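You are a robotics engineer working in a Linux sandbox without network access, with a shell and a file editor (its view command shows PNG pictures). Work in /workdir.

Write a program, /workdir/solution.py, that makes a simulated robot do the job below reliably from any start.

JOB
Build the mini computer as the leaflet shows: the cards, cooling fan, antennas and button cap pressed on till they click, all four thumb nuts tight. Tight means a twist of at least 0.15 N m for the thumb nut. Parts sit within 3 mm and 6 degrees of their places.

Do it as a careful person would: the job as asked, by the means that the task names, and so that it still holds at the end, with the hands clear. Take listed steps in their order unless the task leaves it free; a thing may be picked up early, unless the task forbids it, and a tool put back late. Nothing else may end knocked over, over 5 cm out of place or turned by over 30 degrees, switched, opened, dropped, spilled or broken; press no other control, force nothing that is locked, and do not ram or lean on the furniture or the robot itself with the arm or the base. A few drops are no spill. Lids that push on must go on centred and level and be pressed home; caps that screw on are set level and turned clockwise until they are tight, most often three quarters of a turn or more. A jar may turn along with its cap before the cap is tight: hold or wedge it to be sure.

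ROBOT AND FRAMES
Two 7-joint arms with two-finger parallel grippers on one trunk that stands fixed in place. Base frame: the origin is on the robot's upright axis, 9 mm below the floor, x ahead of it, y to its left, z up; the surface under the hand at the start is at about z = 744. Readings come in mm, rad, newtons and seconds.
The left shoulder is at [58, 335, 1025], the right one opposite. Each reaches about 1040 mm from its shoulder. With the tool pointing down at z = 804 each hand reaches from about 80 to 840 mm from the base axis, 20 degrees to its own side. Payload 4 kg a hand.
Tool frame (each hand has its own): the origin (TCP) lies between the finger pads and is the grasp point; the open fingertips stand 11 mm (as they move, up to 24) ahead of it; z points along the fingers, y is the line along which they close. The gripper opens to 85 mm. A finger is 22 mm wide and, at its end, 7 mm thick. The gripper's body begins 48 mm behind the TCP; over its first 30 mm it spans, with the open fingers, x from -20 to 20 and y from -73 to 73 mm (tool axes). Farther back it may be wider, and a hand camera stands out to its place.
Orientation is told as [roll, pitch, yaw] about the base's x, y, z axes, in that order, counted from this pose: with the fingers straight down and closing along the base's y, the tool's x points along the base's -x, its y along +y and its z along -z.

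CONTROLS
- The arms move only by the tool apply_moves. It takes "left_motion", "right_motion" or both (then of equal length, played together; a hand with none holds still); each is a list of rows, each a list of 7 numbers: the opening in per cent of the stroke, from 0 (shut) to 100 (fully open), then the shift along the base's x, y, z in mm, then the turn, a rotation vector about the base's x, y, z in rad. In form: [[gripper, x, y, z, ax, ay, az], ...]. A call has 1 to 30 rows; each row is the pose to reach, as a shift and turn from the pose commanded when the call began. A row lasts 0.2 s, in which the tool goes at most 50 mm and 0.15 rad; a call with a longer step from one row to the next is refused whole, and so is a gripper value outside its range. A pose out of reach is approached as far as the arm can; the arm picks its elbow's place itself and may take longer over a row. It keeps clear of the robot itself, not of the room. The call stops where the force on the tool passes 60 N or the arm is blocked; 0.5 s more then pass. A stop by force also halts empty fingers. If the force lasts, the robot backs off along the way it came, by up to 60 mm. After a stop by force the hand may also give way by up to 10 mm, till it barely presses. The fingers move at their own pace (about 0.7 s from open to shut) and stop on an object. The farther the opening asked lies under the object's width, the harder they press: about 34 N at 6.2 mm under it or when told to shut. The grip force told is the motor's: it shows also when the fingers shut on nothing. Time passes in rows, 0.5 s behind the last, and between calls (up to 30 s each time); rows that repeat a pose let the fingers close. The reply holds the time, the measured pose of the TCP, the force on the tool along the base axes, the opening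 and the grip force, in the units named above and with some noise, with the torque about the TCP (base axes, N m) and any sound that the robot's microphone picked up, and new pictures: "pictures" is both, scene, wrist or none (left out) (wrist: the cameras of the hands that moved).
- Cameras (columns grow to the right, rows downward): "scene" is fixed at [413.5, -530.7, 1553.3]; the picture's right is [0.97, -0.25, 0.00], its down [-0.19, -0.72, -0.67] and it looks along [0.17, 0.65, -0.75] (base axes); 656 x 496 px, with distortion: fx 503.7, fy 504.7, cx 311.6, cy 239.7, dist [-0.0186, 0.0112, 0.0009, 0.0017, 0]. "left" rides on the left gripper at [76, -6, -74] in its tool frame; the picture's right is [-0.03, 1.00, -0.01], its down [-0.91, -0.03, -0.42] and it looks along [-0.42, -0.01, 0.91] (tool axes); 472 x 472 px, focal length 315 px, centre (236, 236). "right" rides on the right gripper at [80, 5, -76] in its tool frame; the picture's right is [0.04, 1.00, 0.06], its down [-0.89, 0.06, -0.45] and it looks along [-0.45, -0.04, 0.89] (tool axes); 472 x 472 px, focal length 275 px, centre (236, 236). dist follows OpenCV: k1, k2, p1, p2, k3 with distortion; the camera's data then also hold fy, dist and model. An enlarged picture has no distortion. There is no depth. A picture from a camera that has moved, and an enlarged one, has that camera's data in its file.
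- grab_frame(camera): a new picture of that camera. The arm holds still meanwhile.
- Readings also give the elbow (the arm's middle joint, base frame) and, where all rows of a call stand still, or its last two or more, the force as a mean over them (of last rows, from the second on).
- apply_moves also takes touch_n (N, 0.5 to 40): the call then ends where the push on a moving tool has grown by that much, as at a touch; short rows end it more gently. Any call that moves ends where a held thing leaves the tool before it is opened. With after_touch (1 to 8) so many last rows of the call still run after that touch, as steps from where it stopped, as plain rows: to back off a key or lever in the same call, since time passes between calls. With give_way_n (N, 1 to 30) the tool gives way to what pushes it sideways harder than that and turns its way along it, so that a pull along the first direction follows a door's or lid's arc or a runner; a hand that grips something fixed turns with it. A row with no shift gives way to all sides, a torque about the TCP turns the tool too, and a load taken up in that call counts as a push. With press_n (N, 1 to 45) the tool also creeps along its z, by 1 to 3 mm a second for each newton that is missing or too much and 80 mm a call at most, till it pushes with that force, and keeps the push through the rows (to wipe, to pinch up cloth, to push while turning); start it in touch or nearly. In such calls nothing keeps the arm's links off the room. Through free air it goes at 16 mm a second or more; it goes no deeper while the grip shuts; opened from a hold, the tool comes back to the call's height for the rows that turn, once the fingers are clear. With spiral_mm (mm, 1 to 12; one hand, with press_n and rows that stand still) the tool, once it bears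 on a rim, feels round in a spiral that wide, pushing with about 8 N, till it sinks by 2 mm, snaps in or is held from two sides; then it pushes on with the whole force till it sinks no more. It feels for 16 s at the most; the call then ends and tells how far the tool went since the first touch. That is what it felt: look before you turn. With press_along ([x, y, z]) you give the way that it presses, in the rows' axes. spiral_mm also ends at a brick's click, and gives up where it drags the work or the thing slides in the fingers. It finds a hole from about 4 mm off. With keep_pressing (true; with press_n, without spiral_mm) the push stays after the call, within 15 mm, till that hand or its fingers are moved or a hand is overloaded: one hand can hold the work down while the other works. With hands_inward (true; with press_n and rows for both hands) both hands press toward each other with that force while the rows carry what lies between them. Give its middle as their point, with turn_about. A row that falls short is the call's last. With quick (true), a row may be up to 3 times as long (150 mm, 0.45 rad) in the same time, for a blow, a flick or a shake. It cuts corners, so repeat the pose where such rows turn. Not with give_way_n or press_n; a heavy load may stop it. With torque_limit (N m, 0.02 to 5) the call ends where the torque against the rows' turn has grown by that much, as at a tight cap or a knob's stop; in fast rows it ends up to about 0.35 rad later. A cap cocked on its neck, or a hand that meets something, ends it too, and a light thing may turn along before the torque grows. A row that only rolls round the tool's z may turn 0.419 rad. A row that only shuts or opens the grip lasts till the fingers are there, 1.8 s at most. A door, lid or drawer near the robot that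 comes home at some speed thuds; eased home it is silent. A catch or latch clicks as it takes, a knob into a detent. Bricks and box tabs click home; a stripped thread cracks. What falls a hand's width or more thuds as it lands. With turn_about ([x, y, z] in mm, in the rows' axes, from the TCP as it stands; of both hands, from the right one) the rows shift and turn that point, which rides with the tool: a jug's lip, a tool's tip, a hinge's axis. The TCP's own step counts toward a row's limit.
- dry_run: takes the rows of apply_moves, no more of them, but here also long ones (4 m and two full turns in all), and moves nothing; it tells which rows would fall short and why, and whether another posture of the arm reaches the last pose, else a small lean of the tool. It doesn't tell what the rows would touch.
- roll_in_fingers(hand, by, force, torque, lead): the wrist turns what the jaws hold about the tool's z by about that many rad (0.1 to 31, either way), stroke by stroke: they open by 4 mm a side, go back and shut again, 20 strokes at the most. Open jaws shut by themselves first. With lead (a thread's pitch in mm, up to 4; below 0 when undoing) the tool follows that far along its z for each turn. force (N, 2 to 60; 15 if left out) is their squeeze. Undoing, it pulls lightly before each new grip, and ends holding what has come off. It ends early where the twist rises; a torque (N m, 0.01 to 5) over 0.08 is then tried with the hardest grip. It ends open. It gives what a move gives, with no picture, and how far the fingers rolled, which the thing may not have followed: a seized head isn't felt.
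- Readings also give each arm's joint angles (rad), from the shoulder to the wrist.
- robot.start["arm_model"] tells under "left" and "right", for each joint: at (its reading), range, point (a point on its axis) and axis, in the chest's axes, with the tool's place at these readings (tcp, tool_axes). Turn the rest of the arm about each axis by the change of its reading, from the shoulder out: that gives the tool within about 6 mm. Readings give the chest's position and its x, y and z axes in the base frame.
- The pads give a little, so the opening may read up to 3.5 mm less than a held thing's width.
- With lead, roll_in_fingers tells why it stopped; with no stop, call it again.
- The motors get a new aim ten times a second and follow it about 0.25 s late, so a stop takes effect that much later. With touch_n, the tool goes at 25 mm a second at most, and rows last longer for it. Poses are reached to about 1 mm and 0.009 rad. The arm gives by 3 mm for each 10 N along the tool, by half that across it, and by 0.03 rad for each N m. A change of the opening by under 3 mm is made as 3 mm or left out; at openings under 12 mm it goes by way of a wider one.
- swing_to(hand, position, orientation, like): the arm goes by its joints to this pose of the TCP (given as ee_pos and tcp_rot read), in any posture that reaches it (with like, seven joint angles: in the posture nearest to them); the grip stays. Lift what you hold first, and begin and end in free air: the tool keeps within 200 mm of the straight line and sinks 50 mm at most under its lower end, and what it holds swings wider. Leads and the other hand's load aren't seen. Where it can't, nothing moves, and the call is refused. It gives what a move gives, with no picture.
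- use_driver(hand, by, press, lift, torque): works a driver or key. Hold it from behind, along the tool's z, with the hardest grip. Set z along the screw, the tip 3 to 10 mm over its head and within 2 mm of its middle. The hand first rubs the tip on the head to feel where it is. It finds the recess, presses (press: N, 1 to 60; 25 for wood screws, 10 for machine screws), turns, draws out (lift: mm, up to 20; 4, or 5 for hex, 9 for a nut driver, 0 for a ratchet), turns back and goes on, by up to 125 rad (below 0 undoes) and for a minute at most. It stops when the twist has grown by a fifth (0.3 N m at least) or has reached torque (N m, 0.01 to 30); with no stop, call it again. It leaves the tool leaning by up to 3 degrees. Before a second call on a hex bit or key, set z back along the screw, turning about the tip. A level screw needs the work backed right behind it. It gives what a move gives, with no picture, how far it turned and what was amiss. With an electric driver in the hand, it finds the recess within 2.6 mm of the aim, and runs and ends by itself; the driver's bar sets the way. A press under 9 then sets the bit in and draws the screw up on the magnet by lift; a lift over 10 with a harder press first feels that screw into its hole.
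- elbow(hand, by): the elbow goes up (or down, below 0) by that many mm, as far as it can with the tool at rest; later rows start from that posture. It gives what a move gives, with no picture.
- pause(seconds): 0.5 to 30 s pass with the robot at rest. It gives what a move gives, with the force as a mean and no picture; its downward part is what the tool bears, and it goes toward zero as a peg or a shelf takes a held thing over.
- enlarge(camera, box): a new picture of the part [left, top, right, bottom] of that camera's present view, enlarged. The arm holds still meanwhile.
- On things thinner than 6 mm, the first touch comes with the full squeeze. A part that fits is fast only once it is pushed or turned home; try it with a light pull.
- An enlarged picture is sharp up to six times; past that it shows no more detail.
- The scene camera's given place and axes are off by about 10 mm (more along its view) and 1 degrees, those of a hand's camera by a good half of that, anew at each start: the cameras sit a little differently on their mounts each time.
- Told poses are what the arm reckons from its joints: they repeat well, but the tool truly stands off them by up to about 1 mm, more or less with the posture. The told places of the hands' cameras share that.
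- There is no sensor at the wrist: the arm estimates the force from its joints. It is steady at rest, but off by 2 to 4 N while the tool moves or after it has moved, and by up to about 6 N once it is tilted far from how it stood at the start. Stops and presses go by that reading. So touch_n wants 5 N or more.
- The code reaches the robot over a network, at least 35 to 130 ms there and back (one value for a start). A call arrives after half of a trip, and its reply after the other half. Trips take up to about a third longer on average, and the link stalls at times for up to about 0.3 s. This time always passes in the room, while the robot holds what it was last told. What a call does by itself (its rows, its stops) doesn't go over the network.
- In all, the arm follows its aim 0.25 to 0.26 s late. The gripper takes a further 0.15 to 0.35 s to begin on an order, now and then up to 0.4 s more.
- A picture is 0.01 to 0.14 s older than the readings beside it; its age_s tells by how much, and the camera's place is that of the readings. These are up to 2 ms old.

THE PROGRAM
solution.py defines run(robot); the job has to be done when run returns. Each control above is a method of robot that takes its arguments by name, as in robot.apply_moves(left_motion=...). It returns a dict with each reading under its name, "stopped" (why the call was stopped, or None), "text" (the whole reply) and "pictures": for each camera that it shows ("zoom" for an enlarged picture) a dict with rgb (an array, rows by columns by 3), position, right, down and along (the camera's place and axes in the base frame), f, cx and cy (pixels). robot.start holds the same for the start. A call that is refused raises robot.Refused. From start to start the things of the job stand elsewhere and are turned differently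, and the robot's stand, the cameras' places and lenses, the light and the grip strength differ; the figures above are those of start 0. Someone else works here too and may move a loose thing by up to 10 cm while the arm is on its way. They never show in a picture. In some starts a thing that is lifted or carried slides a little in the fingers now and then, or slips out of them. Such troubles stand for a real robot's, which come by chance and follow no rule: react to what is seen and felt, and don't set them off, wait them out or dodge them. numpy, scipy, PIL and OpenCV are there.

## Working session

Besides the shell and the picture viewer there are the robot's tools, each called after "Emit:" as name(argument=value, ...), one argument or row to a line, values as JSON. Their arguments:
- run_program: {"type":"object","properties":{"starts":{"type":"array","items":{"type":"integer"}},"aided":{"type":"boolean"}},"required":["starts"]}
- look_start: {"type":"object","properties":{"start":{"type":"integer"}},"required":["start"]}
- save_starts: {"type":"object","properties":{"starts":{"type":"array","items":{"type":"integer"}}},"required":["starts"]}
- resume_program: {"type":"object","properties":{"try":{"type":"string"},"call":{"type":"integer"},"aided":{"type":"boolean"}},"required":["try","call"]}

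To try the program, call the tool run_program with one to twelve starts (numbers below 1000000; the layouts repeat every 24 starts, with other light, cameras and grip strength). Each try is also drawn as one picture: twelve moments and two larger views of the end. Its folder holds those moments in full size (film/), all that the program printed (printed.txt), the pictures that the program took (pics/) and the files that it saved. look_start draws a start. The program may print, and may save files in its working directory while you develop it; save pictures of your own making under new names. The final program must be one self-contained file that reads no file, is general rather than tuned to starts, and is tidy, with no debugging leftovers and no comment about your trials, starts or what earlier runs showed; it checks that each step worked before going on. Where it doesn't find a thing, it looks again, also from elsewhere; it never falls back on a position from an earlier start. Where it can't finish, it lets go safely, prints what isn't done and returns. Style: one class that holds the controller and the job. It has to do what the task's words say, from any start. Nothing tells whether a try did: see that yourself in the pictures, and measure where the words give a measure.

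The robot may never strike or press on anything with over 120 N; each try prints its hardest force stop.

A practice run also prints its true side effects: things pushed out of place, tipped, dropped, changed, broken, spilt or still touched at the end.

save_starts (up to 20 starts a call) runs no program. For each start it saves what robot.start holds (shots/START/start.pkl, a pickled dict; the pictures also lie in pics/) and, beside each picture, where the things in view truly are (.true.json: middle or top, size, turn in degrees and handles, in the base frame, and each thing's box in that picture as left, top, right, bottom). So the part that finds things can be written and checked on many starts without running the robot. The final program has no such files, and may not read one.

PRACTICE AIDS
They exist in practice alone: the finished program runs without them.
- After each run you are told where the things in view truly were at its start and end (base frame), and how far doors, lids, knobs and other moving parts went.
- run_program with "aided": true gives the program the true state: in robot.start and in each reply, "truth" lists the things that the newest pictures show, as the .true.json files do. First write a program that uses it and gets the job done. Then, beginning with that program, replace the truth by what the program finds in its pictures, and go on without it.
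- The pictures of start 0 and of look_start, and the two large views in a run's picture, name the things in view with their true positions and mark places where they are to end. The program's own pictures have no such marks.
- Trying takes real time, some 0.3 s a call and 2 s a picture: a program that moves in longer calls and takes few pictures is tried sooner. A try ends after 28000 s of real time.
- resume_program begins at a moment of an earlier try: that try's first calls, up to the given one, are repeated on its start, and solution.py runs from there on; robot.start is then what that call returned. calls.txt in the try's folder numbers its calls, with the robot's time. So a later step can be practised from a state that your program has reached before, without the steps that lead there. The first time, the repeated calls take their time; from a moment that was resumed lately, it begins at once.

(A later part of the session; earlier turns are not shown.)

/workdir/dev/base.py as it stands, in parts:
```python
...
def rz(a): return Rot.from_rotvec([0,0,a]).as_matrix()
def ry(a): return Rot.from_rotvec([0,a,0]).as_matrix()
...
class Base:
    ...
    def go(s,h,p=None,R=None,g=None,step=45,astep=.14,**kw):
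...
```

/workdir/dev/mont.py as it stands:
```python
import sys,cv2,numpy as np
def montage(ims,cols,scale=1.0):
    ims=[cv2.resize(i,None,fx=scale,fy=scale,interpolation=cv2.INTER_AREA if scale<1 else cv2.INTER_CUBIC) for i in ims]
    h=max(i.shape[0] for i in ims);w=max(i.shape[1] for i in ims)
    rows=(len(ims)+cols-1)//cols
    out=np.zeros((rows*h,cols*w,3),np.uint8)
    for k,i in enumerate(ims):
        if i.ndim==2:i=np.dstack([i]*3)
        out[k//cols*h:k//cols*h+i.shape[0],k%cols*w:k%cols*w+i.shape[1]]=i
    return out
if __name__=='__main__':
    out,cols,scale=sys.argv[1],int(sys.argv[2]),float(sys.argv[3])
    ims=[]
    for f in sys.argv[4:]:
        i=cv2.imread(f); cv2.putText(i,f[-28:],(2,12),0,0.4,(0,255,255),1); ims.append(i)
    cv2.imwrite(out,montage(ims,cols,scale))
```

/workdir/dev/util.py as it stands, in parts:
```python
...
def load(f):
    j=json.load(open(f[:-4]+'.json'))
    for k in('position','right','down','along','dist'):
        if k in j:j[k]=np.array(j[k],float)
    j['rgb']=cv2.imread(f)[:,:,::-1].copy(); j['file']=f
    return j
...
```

View /workdir/view/a.png

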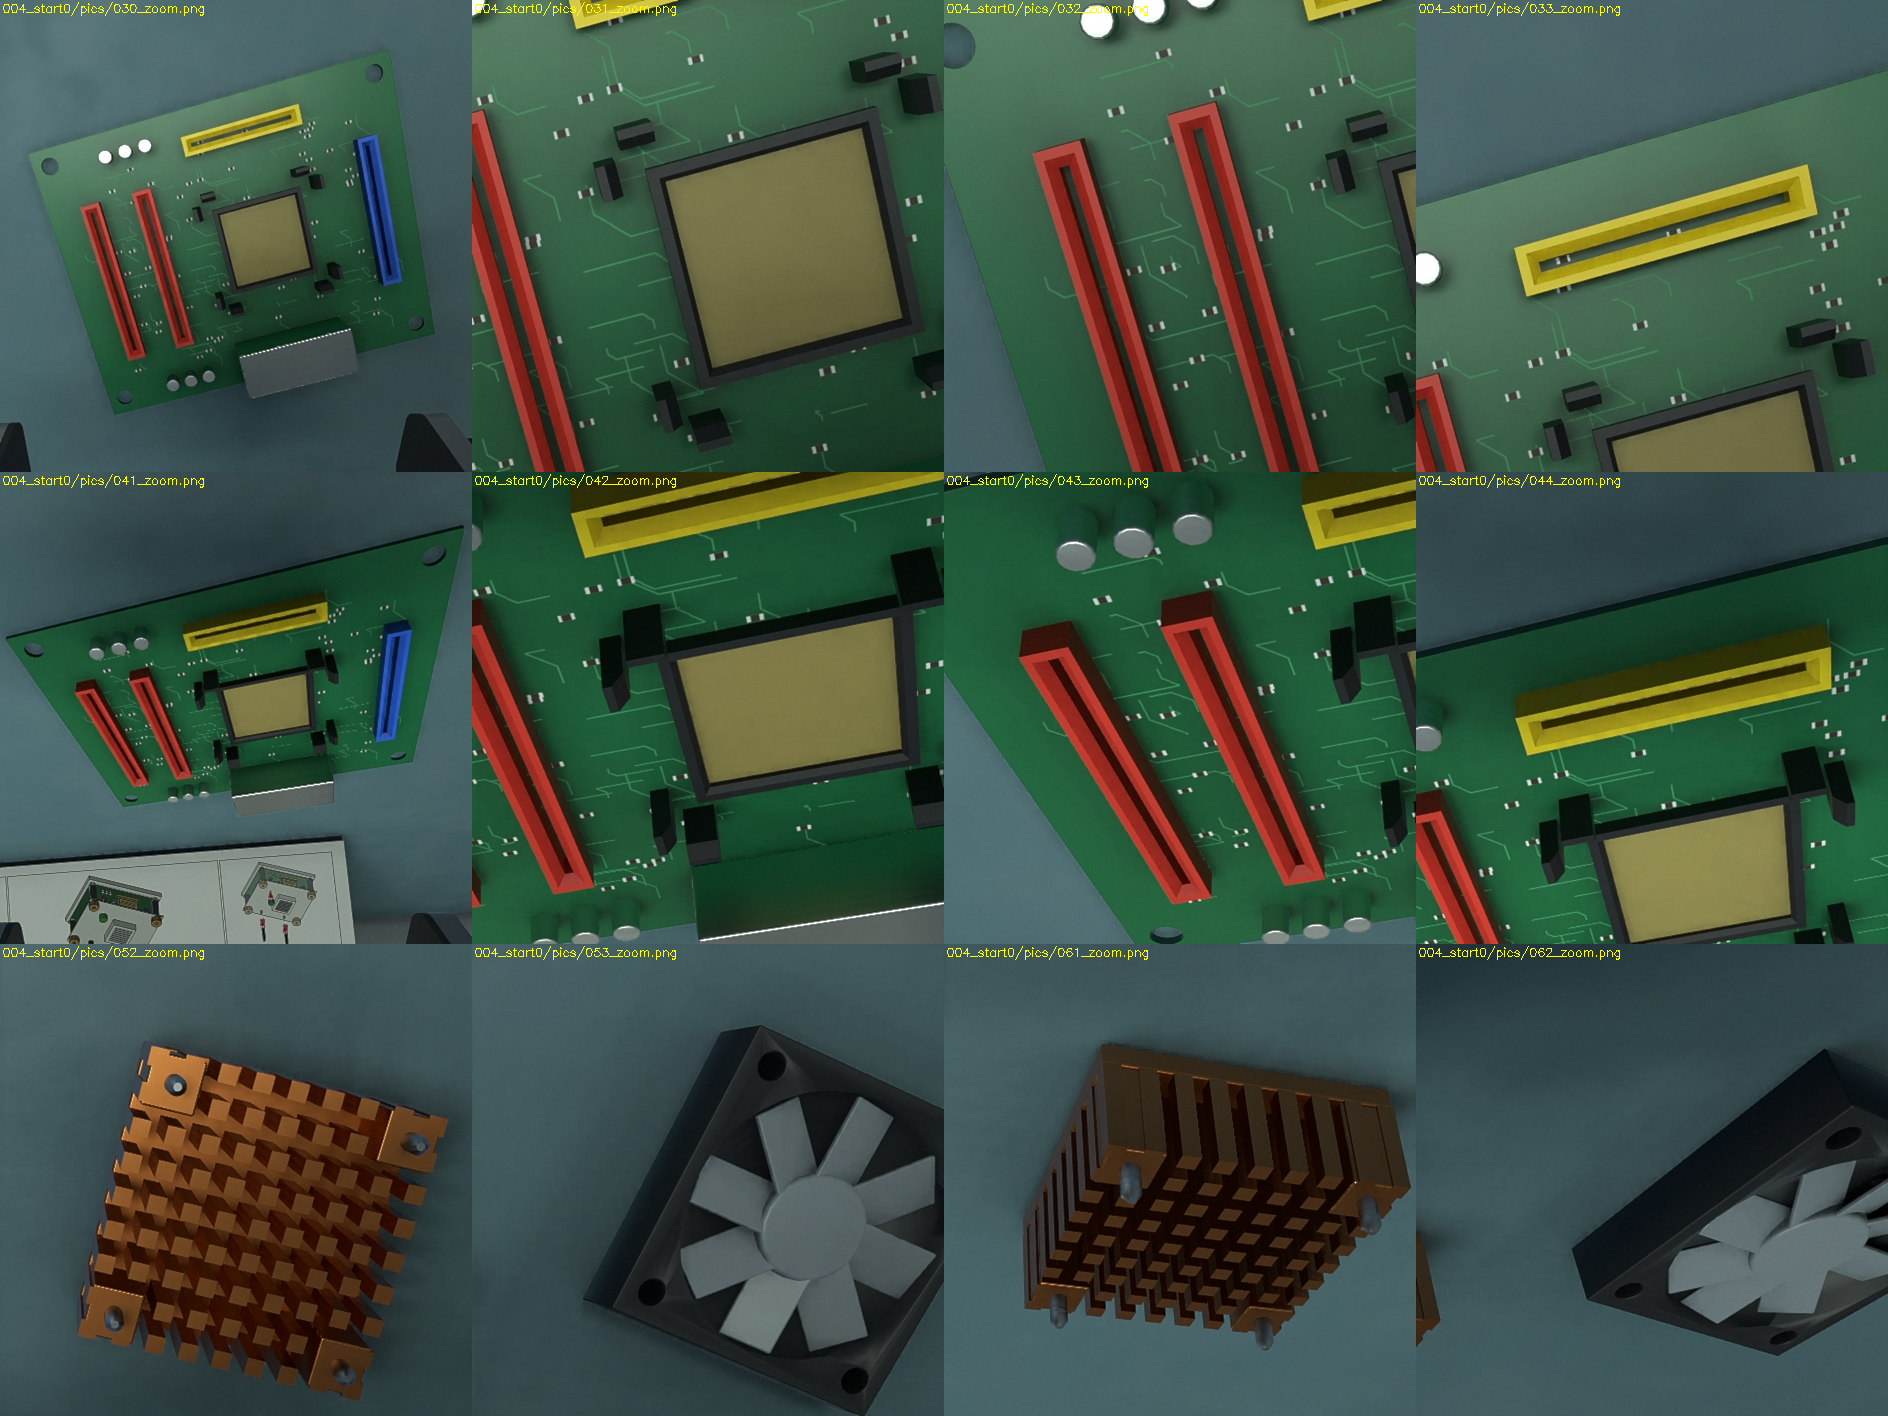

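View /workdir/view/b.png

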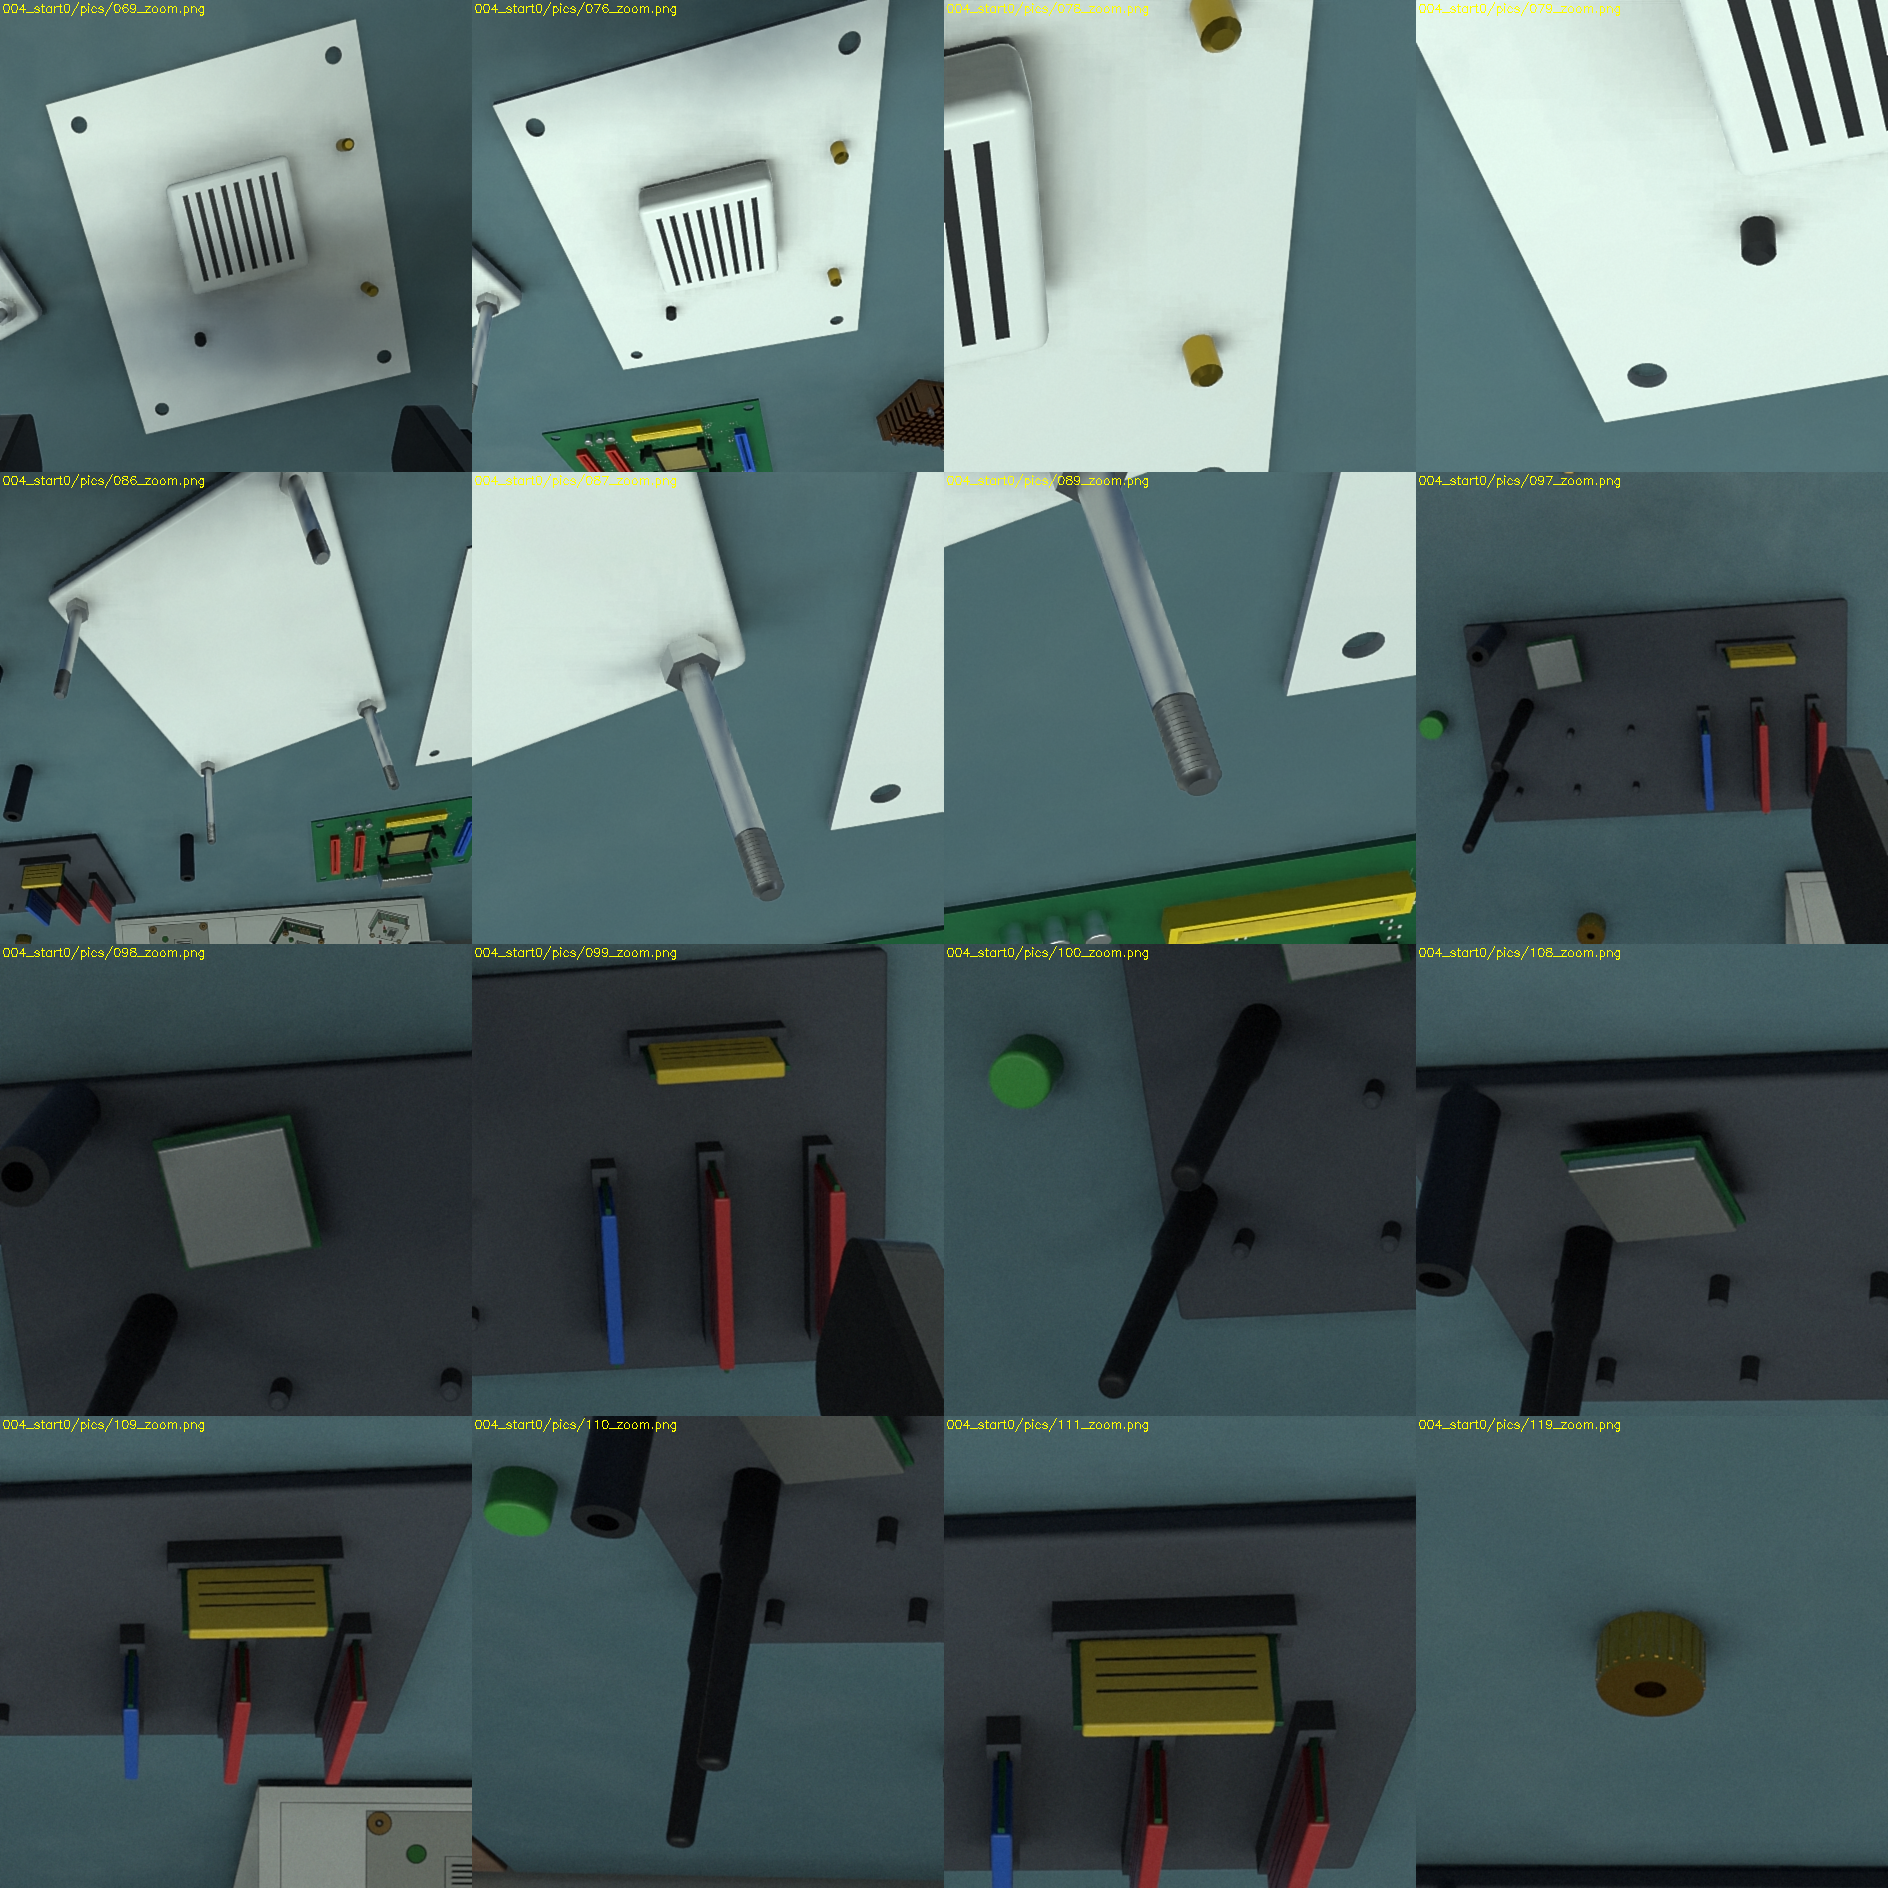

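```bash
cd /workdir; cat dev/base.py > solution.py; cat >> solution.py <<'E'
import json
def run(robot):
    b=Base(robot); T={}
    def add(r):
        for t in r.get('truth',[]): T[(t['name'],tuple(t['centre']))]=t
    add(robot.start)
    b.go('left',[480,330,1150],np.eye(3)); b.go('right',[480,-330,1150],np.eye(3)); robot.pause(seconds=.5)
    add(robot.grab_frame(camera='left'));add(robot.grab_frame(camera='right'))
    for h in('left','right'):
        if len(T)<21: add(robot.enlarge(camera=h,box=[100,200,372,472]))
    if len(T)<21:
        b.go('left',[500,550,1150],rz(.3)@ry(-.2)); b.go('right',[500,-550,1150],rz(-.3)@ry(-.2)); robot.pause(seconds=.5)
        add(robot.grab_frame(camera='left'));add(robot.grab_frame(camera='right'))
    json.dump(list(T.values()),open('truth.json','w'))
    print(len(T))
E
```

```text
(no output)
```

Emit:
save_starts(
  starts=[24,25,48,49,1000,1001],
)

```text
shots/24: start.pkl, pics/000_scene.true.json, pics/000_right.true.json, pics/000_left.true.json
shots/25: start.pkl, pics/000_scene.true.json, pics/000_right.true.json, pics/000_left.true.json
shots/48: start.pkl, pics/000_scene.true.json, pics/000_right.true.json, pics/000_left.true.json
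shots/49: start.pkl, pics/000_scene.true.json, pics/000_right.true.json, pics/000_left.true.json
shots/1000: start.pkl, pics/000_scene.true.json, pics/000_right.true.json, pics/000_left.true.json
shots/1001: start.pkl, pics/000_scene.true.json, pics/000_right.true.json, pics/000_left.true.json
```

```bash
cd /workdir; python3 - <<'E'
import json,pickle
for s in [0,24,48,1,25,49,16,1000]:
    T={}
    for c in ['scene','left','right']:
        for t in json.load(open(f'shots/{s}/pics/000_{c}.true.json'))['things']:
            T[(t['name'],tuple(t['centre']))]=t
    st=pickle.load(open(f'shots/{s}/start.pkl','rb'))
    print('---',s,st['left_ee_pos'],st['right_ee_pos'],st['pictures']['scene']['position'],st['pictures']['left']['f'],st['pictures']['right']['f'],st['chest position'], st['pictures']['left'].get('dist'))
    print('; '.join(f"{T[k]['name'][:7]} {[int(x) for x in T[k]['centre']]} {T[k]['size'][0]:.0f} {T[k]['yaw']:.0f}" for k in sorted(T) if T[k]['name'][:3] in('bas','mai','hea','thu','top','coo')))
E
python3 dev/mont.py view/a.png 3 .7 shots/{0,24,48,1,25,49}/pics/000_scene.png
```

```text
--- 0 [533.5, 249.7, 1003.7] [449.8, -94.6, 1104.0] [ 413.5 -530.7 1553.3] 315.0 274.9 [0.0, 0.1, 1024.8] None
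base pl [429, 185, 784] 171 -151; main bo [664, 364, 754] 163 -76; thumb n [462, -3, 750] 22 106; thumb n [547, -122, 750] 22 27; thumb n [910, -95, 750] 22 -175; top pla [440, 385, 753] 171 13
--- 24 [495.9, 324.9, 1040.6] [520.6, -154.9, 1001.0] [ 257.2   70.9 1855.6] 284.5 282.4 [-0.1, -0.0, 1024.8] None
base pl [429, 185, 784] 171 -151; cooling [567, 640, 750] 50 -114; heat si [591, 548, 757] 50 -105; main bo [664, 364, 754] 163 -76; thumb n [462, -3, 750] 22 106; thumb n [547, -122, 750] 22 27; top pla [440, 385, 753] 171 13
--- 48 [454.9, 298.0, 1078.2] [444.9, -118.3, 1055.1] [ 332.  -894.7 1629.4] 293.3 302.4 [-0.2, -0.1, 1024.6] None
base pl [429, 185, 784] 171 -151; cooling [567, 640, 750] 50 -114; heat si [591, 548, 757] 50 -105; main bo [664, 364, 754] 163 -76; thumb n [462, -3, 750] 22 106; thumb n [547, -122, 750] 22 27; top pla [440, 385, 753] 171 13
--- 1 [375.7, 25.1, 1050.6] [443.6, -313.6, 1049.7] [ 329.5 -717.4 1591.8] 308.6 317.4 [-0.1, -0.2, 1024.9] None
base pl [578, -164, 768] 162 83; cooling [788, 248, 735] 47 -102; heat si [1015, 65, 742] 47 107; main bo [521, 57, 739] 154 -116; thumb n [705, -237, 735] 21 -4; thumb n [794, -593, 735] 21 11; top pla [746, 51, 738] 162 -71
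--- 25 [457.8, 39.0, 989.7] [423.8, -340.5, 1066.3] [ 301.5 -657.6 1623.5] 298.4 324.8 [0.0, -0.0, 1024.9] None
base pl [578, -164, 768] 162 83; cooling [788, 248, 735] 47 -102; heat si [1015, 65, 742] 47 107; main bo [521, 57, 739] 154 -116; thumb n [705, -237, 735] 21 -4; thumb n [794, -593, 735] 21 11; top pla [746, 51, 738] 162 -71
--- 49 [529.3, 120.3, 1028.9] [464.2, -283.0, 1058.1] [ 294.7 -769.2 1577.3] 268.1 292.0 [-0.0, 0.1, 1025.0] None
base pl [578, -164, 768] 162 83; cooling [670, -640, 735] 47 -102; heat si [1015, 65, 742] 47 107; main bo [521, 57, 739] 154 -116; thumb n [439, -159, 735] 21 -4; thumb n [794, -593, 735] 21 11; top pla [746, 51, 738] 162 -71
--- 16 [430.0, 163.6, 1101.7] [513.4, -178.4, 1004.1] [ -21.6 -946.1 1539. ] 275.6 283.8 [-0.1, 0.0, 1024.7] None
base pl [464, 11, 778] 178 -29; cooling [475, 223, 742] 52 -134; heat si [732, 410, 749] 52 -120; main bo [612, 268, 746] 170 -93; thumb n [663, -63, 742] 23 -29; thumb n [666, -8, 742] 23 31; top pla [826, 224, 746] 178 5
--- 1000 [516.2, 169.9, 1024.0] [421.0, -185.1, 1090.6] [ 197.8 -605.9 1514.2] 313.2 287.8 [0.1, -0.0, 1024.9] None
base pl [464, 11, 778] 178 -29; cooling [475, 223, 742] 52 -134; heat si [732, 410, 749] 52 -120; main bo [612, 268, 746] 170 -93; thumb n [663, -63, 742] 23 -29; thumb n [666, -8, 742] 23 31; top pla [826, 224, 746] 178 5
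```

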